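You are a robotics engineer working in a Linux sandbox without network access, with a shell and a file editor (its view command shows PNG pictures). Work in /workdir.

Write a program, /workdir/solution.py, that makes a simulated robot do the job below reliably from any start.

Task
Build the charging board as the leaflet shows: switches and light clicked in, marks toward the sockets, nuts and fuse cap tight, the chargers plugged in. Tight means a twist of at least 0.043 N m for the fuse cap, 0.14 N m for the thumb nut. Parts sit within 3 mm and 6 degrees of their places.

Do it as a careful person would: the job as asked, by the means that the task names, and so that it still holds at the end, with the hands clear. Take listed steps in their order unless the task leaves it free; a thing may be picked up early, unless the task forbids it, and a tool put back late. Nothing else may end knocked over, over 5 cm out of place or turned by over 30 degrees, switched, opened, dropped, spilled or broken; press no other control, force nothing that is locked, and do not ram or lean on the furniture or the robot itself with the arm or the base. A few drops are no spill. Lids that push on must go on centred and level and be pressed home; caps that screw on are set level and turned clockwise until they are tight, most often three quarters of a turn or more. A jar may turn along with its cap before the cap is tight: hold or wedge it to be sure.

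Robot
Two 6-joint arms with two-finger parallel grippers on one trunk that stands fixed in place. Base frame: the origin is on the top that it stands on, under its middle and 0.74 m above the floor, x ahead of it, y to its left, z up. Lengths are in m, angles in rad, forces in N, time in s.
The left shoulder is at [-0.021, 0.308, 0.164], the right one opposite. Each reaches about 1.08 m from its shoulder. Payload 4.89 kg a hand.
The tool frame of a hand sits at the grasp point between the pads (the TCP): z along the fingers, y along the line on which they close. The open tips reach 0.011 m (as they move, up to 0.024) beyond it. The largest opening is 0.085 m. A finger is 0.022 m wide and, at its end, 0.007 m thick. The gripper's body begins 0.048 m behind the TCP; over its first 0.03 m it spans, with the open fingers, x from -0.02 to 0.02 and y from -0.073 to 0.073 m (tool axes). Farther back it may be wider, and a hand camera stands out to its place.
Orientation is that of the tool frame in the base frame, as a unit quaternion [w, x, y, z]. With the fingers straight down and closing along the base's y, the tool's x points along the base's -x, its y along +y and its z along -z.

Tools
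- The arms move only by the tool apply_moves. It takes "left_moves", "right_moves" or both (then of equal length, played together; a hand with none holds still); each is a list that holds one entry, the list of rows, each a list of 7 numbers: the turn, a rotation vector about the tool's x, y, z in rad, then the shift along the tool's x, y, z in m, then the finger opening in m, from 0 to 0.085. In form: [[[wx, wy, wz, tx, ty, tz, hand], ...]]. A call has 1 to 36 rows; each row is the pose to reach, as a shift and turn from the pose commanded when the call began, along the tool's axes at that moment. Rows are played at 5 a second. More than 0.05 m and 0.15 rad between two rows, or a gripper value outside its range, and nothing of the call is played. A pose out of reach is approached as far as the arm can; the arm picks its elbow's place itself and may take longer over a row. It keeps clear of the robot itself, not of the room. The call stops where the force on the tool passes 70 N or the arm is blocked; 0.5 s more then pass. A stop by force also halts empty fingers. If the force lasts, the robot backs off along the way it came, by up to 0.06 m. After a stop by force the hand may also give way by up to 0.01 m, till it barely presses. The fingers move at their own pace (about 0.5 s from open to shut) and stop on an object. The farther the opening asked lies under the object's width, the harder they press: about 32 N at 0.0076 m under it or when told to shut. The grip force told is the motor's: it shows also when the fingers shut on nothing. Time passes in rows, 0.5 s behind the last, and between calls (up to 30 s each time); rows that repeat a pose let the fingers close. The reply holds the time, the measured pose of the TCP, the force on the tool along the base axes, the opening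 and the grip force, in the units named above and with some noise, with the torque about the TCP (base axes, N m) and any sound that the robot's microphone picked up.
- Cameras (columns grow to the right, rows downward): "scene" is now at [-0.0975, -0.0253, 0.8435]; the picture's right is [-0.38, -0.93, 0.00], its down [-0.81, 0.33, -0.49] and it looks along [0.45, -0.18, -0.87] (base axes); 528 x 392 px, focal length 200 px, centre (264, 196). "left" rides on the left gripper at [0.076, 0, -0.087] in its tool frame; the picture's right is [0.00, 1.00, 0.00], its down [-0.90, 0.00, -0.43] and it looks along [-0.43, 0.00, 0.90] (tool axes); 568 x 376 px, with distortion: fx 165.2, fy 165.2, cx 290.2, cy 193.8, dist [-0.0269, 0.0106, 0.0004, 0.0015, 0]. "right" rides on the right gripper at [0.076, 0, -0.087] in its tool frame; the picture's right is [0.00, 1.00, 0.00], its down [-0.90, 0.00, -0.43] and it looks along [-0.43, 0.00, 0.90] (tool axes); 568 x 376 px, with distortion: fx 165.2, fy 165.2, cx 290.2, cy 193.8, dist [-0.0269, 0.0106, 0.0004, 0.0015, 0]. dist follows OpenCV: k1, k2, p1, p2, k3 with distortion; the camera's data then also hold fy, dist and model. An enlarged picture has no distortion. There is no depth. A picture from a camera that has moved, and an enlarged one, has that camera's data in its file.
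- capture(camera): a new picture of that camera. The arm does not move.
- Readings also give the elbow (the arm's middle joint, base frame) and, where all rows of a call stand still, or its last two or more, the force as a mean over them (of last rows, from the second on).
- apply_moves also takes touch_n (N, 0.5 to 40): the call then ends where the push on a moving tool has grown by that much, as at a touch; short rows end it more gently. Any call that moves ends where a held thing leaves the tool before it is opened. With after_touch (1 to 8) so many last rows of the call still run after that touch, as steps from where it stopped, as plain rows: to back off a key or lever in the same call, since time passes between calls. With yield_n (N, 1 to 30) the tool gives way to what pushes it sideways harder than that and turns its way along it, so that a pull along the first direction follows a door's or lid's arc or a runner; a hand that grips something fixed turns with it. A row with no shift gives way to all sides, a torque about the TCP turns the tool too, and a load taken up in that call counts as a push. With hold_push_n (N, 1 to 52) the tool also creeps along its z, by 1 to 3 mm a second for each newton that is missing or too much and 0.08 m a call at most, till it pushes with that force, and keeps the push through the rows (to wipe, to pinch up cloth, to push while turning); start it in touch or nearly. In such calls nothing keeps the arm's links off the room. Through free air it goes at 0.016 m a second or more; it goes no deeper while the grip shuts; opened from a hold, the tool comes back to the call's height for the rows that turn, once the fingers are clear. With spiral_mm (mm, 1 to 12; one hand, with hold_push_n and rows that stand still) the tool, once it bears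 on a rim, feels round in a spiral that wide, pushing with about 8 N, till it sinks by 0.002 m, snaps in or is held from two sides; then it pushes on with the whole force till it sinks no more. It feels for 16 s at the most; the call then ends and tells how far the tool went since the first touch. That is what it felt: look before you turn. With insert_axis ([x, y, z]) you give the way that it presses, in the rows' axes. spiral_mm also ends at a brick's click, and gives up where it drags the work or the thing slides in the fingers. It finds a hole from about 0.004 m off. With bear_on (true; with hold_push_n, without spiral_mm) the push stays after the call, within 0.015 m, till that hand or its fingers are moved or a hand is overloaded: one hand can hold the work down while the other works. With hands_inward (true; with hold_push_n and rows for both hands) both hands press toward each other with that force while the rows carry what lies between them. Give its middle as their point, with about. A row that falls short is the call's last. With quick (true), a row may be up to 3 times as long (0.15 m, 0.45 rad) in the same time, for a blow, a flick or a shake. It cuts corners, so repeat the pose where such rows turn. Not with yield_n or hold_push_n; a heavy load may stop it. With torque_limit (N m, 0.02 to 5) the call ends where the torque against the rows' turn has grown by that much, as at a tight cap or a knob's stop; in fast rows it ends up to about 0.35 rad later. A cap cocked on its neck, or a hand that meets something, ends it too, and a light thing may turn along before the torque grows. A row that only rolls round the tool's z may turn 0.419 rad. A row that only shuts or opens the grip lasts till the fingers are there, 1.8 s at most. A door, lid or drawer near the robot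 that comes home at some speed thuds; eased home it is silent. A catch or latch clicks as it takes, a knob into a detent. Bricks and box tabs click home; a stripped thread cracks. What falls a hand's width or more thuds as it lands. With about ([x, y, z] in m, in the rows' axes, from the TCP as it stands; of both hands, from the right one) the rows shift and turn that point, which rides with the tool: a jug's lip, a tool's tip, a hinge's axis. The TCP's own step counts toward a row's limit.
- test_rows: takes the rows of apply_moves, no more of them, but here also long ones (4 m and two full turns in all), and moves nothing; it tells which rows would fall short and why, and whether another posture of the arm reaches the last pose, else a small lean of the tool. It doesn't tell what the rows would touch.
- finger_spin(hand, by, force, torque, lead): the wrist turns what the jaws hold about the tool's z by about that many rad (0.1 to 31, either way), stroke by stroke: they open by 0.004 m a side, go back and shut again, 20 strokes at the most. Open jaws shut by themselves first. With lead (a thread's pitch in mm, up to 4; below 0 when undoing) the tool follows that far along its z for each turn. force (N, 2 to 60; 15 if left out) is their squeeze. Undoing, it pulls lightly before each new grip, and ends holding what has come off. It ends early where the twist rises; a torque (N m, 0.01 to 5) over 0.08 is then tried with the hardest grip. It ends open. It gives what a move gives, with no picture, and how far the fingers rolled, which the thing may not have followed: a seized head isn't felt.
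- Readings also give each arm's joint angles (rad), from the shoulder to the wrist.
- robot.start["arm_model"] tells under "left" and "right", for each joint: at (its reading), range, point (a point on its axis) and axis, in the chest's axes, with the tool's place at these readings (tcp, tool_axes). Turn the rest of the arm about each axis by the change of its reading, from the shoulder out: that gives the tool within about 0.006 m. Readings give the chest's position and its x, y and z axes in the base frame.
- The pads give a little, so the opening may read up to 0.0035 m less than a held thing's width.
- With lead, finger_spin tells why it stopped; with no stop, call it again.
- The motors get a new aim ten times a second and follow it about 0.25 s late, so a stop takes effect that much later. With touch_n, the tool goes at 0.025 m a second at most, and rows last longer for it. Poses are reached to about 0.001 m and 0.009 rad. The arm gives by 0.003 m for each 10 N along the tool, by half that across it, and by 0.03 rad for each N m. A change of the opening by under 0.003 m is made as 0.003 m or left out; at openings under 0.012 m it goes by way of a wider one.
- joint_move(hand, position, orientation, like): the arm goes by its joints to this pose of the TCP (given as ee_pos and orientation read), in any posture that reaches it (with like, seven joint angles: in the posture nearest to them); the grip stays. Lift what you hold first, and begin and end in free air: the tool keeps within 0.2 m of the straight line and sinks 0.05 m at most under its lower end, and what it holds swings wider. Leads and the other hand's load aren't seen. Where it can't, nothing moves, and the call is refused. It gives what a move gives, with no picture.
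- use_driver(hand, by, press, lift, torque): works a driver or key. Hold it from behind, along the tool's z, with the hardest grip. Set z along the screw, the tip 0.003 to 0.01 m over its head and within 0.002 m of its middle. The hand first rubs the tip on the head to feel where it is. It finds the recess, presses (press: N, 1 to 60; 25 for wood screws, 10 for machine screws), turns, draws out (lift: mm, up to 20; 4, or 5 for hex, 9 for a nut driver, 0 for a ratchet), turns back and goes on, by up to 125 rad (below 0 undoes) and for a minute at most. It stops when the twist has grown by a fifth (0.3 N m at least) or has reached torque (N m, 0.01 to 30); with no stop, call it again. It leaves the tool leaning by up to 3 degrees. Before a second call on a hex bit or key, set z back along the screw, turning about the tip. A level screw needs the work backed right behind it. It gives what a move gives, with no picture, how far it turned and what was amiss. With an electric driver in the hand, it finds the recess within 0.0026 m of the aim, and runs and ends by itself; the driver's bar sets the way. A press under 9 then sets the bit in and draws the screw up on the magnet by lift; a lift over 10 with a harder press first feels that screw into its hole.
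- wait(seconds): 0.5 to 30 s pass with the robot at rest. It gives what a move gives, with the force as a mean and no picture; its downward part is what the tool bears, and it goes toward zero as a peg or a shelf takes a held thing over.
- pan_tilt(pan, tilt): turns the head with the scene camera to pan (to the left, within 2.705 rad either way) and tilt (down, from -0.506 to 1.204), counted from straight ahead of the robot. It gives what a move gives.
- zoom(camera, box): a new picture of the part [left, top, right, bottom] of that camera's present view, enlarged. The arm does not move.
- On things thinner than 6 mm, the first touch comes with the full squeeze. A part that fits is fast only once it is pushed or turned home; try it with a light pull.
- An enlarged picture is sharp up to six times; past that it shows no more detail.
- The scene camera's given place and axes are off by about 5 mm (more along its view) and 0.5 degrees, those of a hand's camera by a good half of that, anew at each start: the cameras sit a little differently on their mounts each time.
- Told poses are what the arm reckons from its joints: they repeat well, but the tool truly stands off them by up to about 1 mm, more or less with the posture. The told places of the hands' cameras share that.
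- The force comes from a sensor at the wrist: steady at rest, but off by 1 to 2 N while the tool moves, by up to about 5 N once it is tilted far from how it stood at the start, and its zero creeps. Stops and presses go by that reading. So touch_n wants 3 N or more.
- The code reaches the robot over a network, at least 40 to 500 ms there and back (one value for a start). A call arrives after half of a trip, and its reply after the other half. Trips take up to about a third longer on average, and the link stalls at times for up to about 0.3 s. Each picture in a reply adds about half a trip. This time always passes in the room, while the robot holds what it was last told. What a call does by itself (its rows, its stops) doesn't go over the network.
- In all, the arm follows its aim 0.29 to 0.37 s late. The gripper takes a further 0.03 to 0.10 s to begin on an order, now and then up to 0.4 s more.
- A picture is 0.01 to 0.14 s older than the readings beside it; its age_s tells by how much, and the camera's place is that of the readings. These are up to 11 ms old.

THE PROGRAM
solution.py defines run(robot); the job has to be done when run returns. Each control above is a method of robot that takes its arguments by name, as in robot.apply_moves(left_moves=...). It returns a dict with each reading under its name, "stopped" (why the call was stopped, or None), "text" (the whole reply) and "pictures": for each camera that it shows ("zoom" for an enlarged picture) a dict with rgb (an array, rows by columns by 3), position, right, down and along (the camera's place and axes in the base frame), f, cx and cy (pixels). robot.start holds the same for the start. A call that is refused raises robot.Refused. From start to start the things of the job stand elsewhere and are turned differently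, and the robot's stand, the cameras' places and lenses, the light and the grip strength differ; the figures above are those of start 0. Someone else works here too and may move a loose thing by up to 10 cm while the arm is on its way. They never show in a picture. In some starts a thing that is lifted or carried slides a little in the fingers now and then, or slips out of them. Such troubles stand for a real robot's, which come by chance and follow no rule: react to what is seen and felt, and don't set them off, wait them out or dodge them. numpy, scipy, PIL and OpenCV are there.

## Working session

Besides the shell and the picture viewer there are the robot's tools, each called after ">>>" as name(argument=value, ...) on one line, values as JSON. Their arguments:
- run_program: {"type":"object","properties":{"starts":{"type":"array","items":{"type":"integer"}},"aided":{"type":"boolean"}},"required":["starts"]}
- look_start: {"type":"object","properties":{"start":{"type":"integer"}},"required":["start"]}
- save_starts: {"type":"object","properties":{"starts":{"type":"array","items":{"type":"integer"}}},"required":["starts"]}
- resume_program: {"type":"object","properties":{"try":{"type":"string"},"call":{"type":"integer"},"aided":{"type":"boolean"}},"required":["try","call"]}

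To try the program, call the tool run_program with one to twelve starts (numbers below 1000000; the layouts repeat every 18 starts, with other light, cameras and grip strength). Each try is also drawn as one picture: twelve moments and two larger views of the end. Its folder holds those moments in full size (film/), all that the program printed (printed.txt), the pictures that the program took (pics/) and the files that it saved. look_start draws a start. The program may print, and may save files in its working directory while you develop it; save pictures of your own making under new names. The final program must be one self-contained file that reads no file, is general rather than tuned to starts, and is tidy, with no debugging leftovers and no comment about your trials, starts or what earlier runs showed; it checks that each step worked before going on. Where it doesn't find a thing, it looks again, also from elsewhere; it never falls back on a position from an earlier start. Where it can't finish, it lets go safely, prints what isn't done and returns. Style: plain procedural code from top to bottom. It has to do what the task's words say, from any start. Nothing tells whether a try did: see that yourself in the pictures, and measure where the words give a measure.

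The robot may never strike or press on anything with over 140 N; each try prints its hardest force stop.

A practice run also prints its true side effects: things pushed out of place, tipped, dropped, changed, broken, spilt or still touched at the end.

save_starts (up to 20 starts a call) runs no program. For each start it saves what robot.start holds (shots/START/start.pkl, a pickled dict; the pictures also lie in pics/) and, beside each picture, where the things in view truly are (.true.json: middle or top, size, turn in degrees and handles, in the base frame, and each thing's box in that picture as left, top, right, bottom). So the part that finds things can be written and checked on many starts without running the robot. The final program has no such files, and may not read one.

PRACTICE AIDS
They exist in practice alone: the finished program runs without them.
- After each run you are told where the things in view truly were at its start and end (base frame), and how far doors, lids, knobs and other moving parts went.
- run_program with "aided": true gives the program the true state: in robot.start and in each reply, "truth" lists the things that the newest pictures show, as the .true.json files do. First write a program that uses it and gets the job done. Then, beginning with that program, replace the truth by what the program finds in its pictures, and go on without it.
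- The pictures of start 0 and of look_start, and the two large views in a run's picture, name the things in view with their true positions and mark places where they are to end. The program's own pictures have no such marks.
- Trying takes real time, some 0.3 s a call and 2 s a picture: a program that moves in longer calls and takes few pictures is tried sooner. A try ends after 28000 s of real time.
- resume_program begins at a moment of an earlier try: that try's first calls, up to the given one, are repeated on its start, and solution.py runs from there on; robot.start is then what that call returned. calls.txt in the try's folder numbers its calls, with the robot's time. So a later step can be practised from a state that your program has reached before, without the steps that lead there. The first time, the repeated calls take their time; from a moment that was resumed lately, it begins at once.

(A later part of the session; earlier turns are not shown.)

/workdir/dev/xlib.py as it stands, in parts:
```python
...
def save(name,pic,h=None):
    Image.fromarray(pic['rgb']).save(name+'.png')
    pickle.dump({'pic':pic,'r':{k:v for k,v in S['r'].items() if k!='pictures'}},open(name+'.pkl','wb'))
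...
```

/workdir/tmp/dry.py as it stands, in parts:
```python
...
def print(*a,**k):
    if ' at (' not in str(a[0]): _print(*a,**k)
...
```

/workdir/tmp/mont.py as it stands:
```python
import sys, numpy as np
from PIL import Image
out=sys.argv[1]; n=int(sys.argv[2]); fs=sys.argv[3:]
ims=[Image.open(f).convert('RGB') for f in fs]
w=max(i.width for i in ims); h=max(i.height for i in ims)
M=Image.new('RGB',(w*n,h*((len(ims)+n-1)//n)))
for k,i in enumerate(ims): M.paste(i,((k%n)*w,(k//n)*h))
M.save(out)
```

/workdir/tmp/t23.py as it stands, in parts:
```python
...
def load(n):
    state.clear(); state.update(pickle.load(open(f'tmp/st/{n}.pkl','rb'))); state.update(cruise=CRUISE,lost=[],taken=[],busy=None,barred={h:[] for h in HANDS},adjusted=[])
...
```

View /workdir/tmp/a3.png

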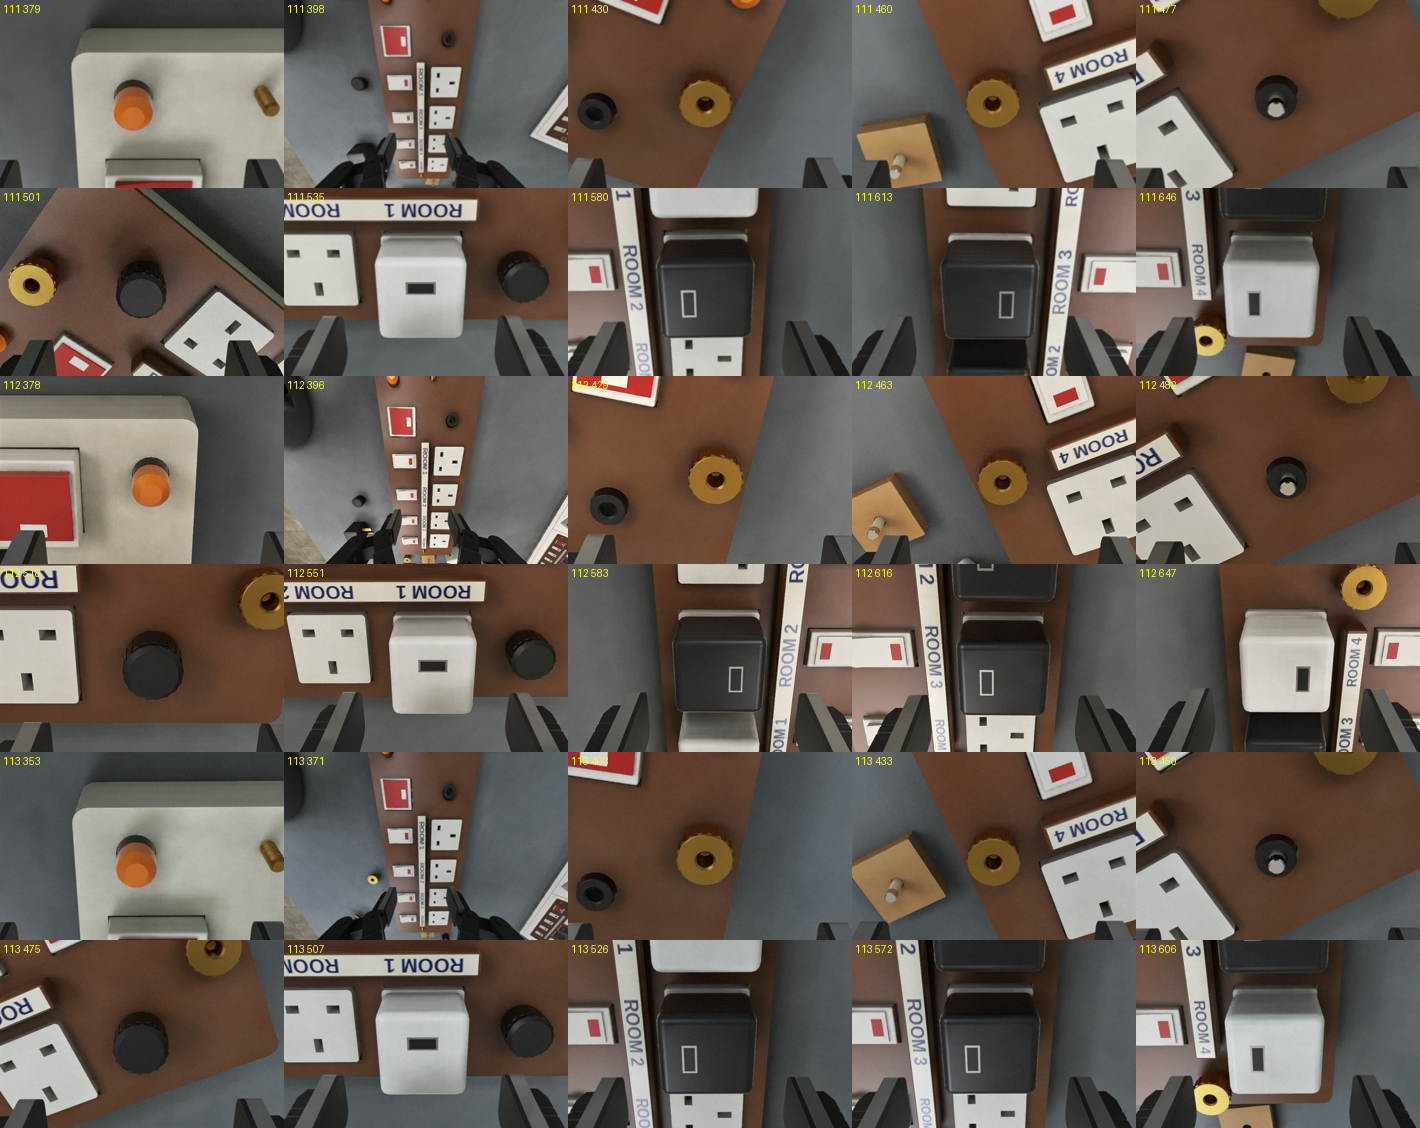

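View /workdir/tmp/a4.png

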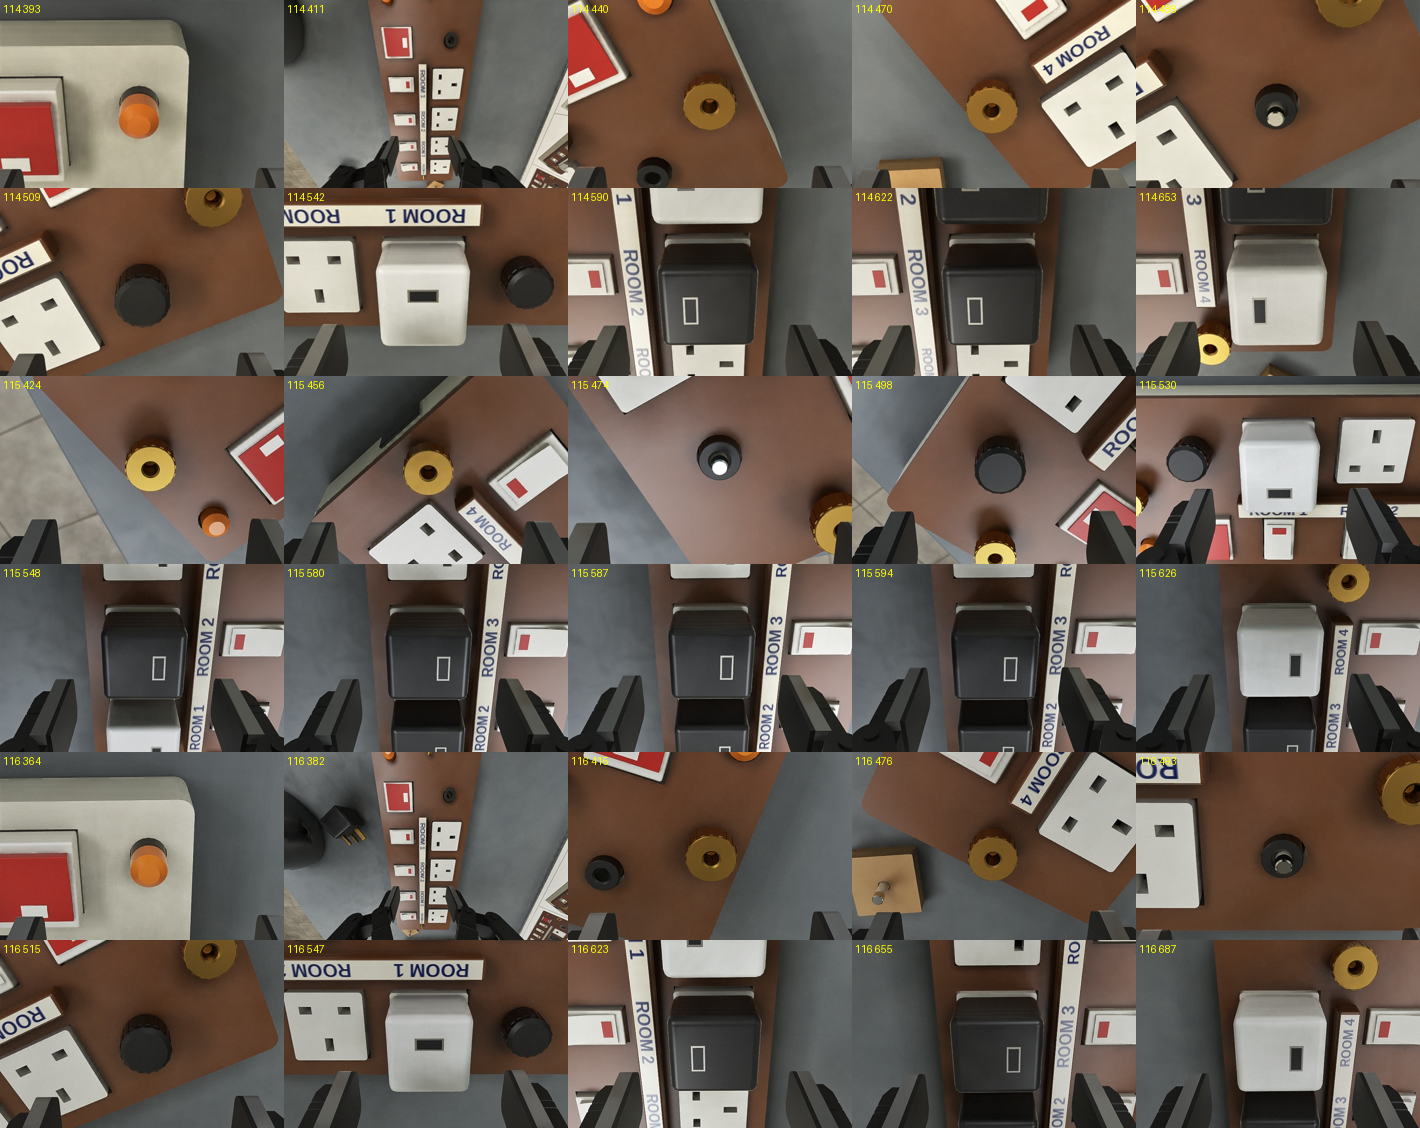

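View /workdir/tmp/ends0.png

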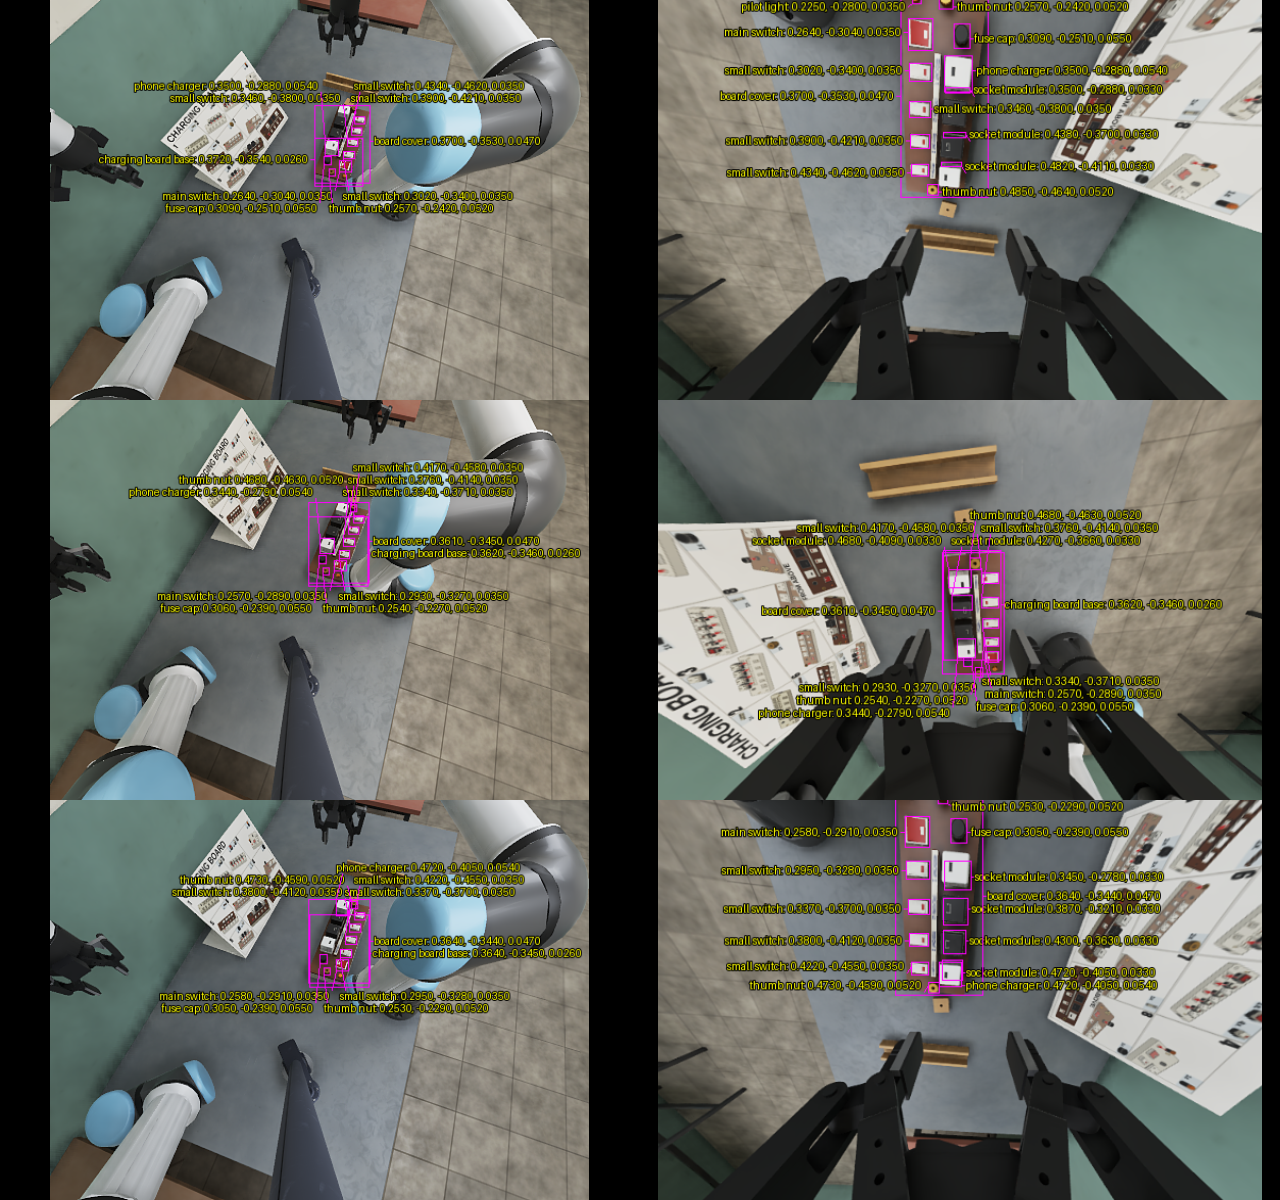

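View /workdir/tmp/ends1.png

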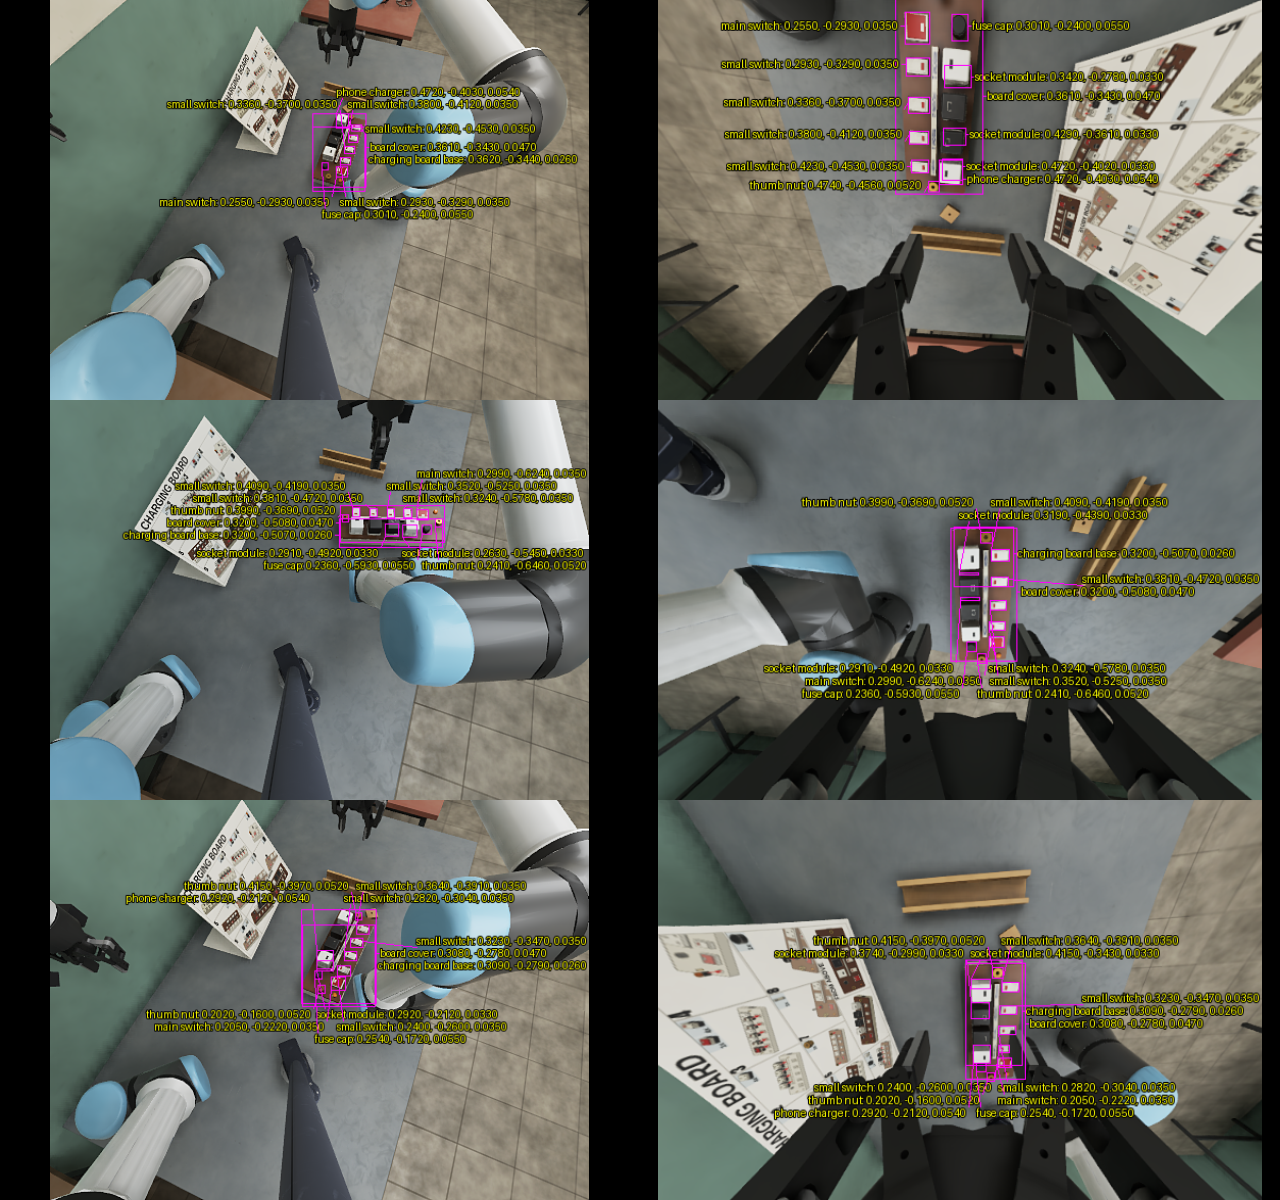

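```bash
cd /workdir; d=runs/032_start115/pics; python tmp/mont.py tmp/m.png 2 $d/548_zoom.png $d/580_zoom.png $d/587_zoom.png $d/594_zoom.png; for n in 548 580 587 594; do cat $d/${n}_zoom.json; echo; done
python - <<'EOF'
import glob, os, json
from PIL import Image, ImageDraw
# wide hand views (low focal length) mark the places where a part was missed; show each with the picture before it
out=[]
for d in ('029_start100','031_start109','032_start112'):
    pics=sorted(glob.glob(f'/workdir/runs/{d}/pics/*_zoom.png'), key=lambda f:int(os.path.basename(f).split('_')[0]))
    meta=[json.load(open(p[:-3]+'json')) for p in pics]
    for k,(p,m) in enumerate(zip(pics,meta)):
        if m['f']<200 and m['position'][2]<0.6:
            print(d,os.path.basename(pics[k-1]),os.path.basename(p),m['f'],m['position']); out.append((d,pics[k-1:k+3]))
w,h=355,235
M=Image.new('RGB',(w*4,h*len(out)))
for r,(d,ps) in enumerate(out):
    for k,p in enumerate(ps):
        im=Image.open(p).convert('RGB').resize((w,h)); ImageDraw.Draw(im).text((3,3),d[-3:]+' '+os.path.basename(p)[:3],fill=(255,255,0)); M.paste(im,(k*w,r*h))
M.save('/workdir/tmp/m2.png')
EOF
```

```text
{"position": [0.3267, -0.4233, 0.2139], "right": [0.8818, -0.4717, 0.0023], "down": [-0.4265, -0.7951, 0.4311], "along": [-0.2016, -0.3811, -0.9023], "f": 598.8, "cx": 274.3, "cy": 170.9, "age_s": 0.033}
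{"position": [0.3551, -0.3713, 0.214], "right": [0.8821, -0.4711, 0.0014], "down": [-0.4269, -0.798, 0.4254], "along": [-0.1993, -0.3758, -0.9051], "f": 598.8, "cx": 276.2, "cy": 170.9, "age_s": 0.049}
{"position": [0.3561, -0.3712, 0.2125], "right": [0.8781, -0.4785, -0.0032], "down": [-0.4318, -0.7952, 0.4259], "along": [-0.2063, -0.3726, -0.9048], "f": 598.8, "cx": 272.5, "cy": 163.7, "age_s": 0.025}
{"position": [0.3563, -0.3701, 0.2023], "right": [0.8783, -0.4782, -0.0009], "down": [-0.4304, -0.7914, 0.4341], "along": [-0.2082, -0.3809, -0.9009], "f": 574.5, "cx": 271.2, "cy": 150.5, "age_s": 0.024}
029_start100 032_zoom.png 033_zoom.png 180.9 [0.1812, -0.1193, 0.1793]
029_start100 373_zoom.png 377_zoom.png 198.9 [0.5371, -0.2492, 0.1821]
029_start100 377_zoom.png 381_zoom.png 181.0 [0.5371, -0.2492, 0.1233]
029_start100 381_zoom.png 384_zoom.png 181.0 [0.4146, -0.4001, 0.1967]
029_start100 384_zoom.png 386_zoom.png 181.0 [0.4158, -0.4006, 0.1804]
029_start100 468_zoom.png 469_zoom.png 180.9 [0.2338, -0.2554, 0.2008]
029_start100 541_zoom.png 542_zoom.png 180.9 [0.2891, -0.332, 0.1961]
031_start109 382_zoom.png 385_zoom.png 199.6 [0.4239, -0.1757, 0.1824]
031_start109 385_zoom.png 390_zoom.png 181.1 [0.4236, -0.1728, 0.1226]
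031_start109 390_zoom.png 393_zoom.png 181.1 [0.3245, -0.2917, 0.1962]
031_start109 393_zoom.png 395_zoom.png 181.1 [0.3244, -0.2921, 0.1796]
031_start109 395_zoom.png 396_zoom.png 180.9 [0.3244, -0.2922, 0.1796]
031_start109 557_zoom.png 558_zoom.png 180.9 [0.4552, -0.7465, 0.2131]
031_start109 616_zoom.png 617_zoom.png 180.9 [0.4355, -0.3516, 0.1946]
032_start112 124_zoom.png 125_zoom.png 180.9 [0.1735, -0.0594, 0.1807]
032_start112 381_zoom.png 385_zoom.png 181.1 [0.4514, -0.1499, 0.1228]
032_start112 385_zoom.png 388_zoom.png 181.1 [0.3071, -0.2909, 0.1965]
032_start112 388_zoom.png 391_zoom.png 181.1 [0.3081, -0.292, 0.1802]
032_start112 528_zoom.png 529_zoom.png 180.9 [0.6773, -0.5711, 0.2329]
```

View /workdir/tmp/m.png

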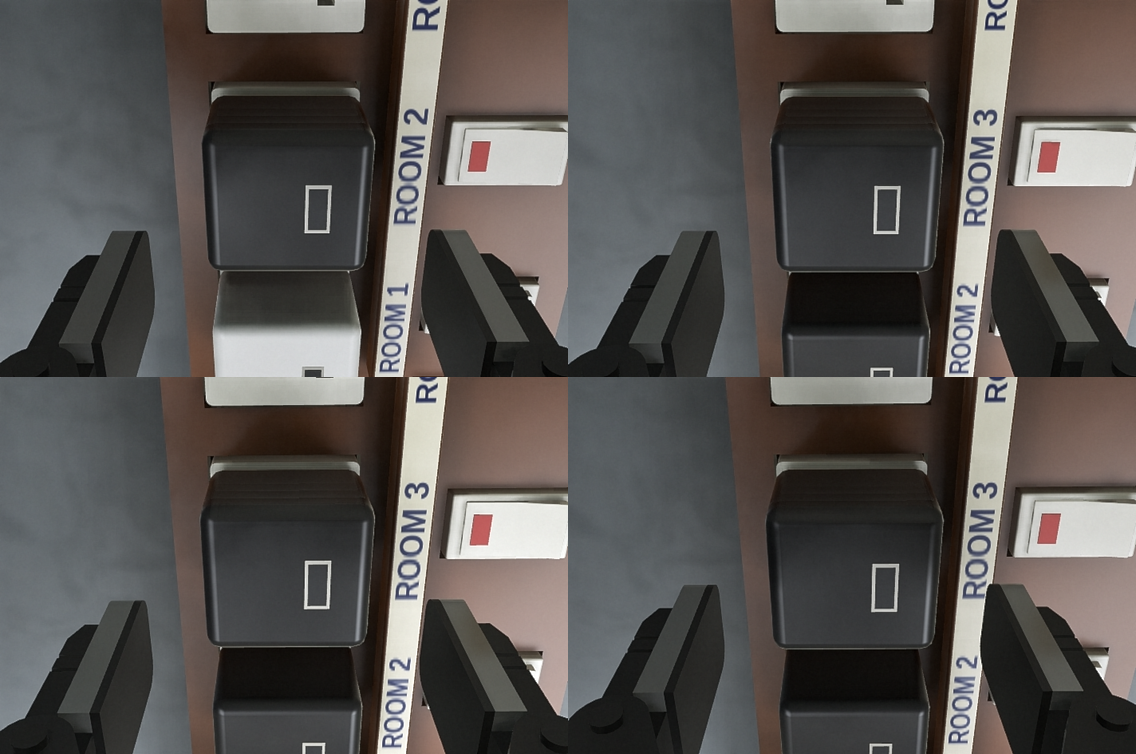

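View /workdir/tmp/m2.png

```text
read_image /workdir/tmp/m2.png failed: ret.returncode=1, ret.stderr=b'convert: the picture is 1420x4465 pixels; each side may be at most 4096\n'
```

```bash
cd /workdir; python - <<'EOF'
import glob, os, json
from PIL import Image, ImageDraw
def seq(d,first,n):
    pics=sorted(glob.glob(f'/workdir/runs/{d}/pics/*_zoom.png'), key=lambda f:int(os.path.basename(f).split('_')[0]))
    return [(d,p) for p in pics if int(os.path.basename(p).split('_')[0])>=first][:n]
items=seq('029_start100',32,4)+seq('031_start109',557,4)+seq('032_start112',124,4)+seq('032_start112',50,12)
w,h=355,235
M=Image.new('RGB',(w*4,h*((len(items)+3)//4)))
for k,(d,p) in enumerate(items):
    im=Image.open(p).convert('RGB').resize((w,h)); ImageDraw.Draw(im).text((3,3),d[-3:]+' '+os.path.basename(p)[:3],fill=(255,255,0)); M.paste(im,((k%4)*w,(k//4)*h))
M.save('/workdir/tmp/m2.png')
EOF
```

```text
(no output)
```

View /workdir/tmp/m2.png

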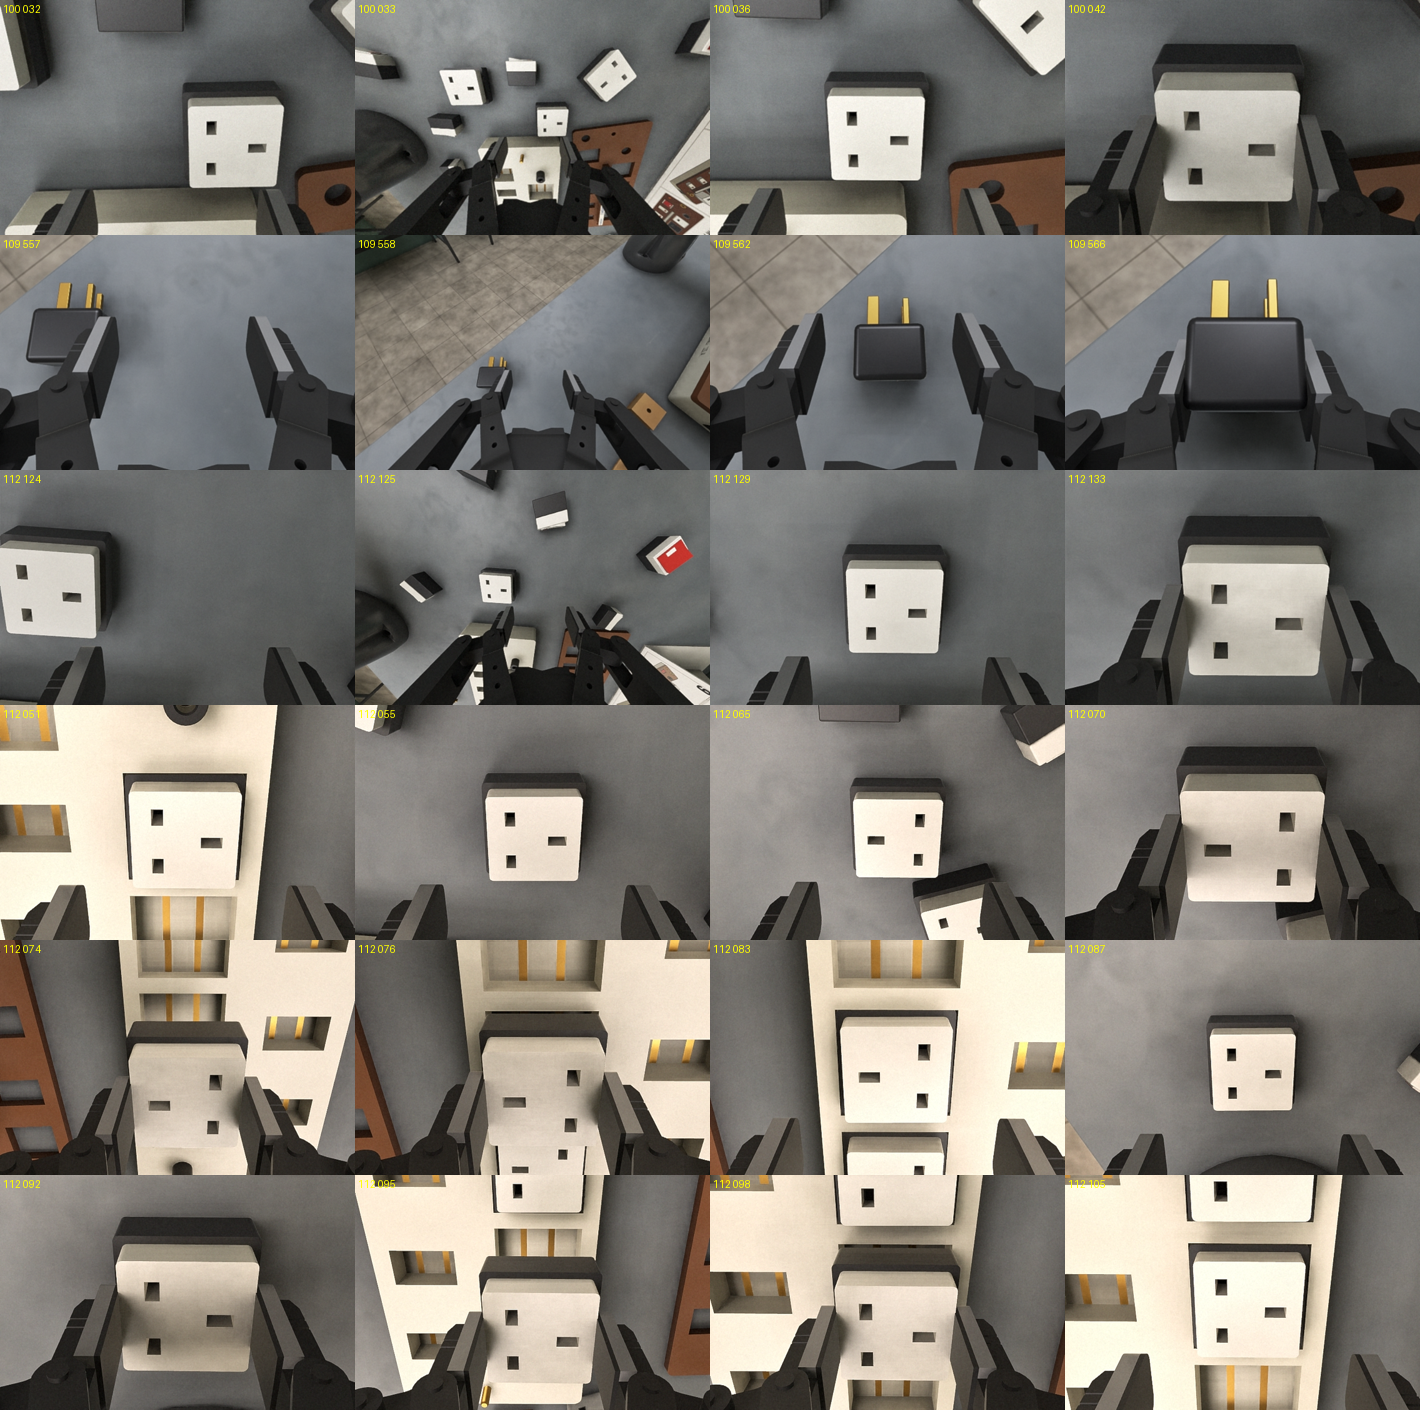

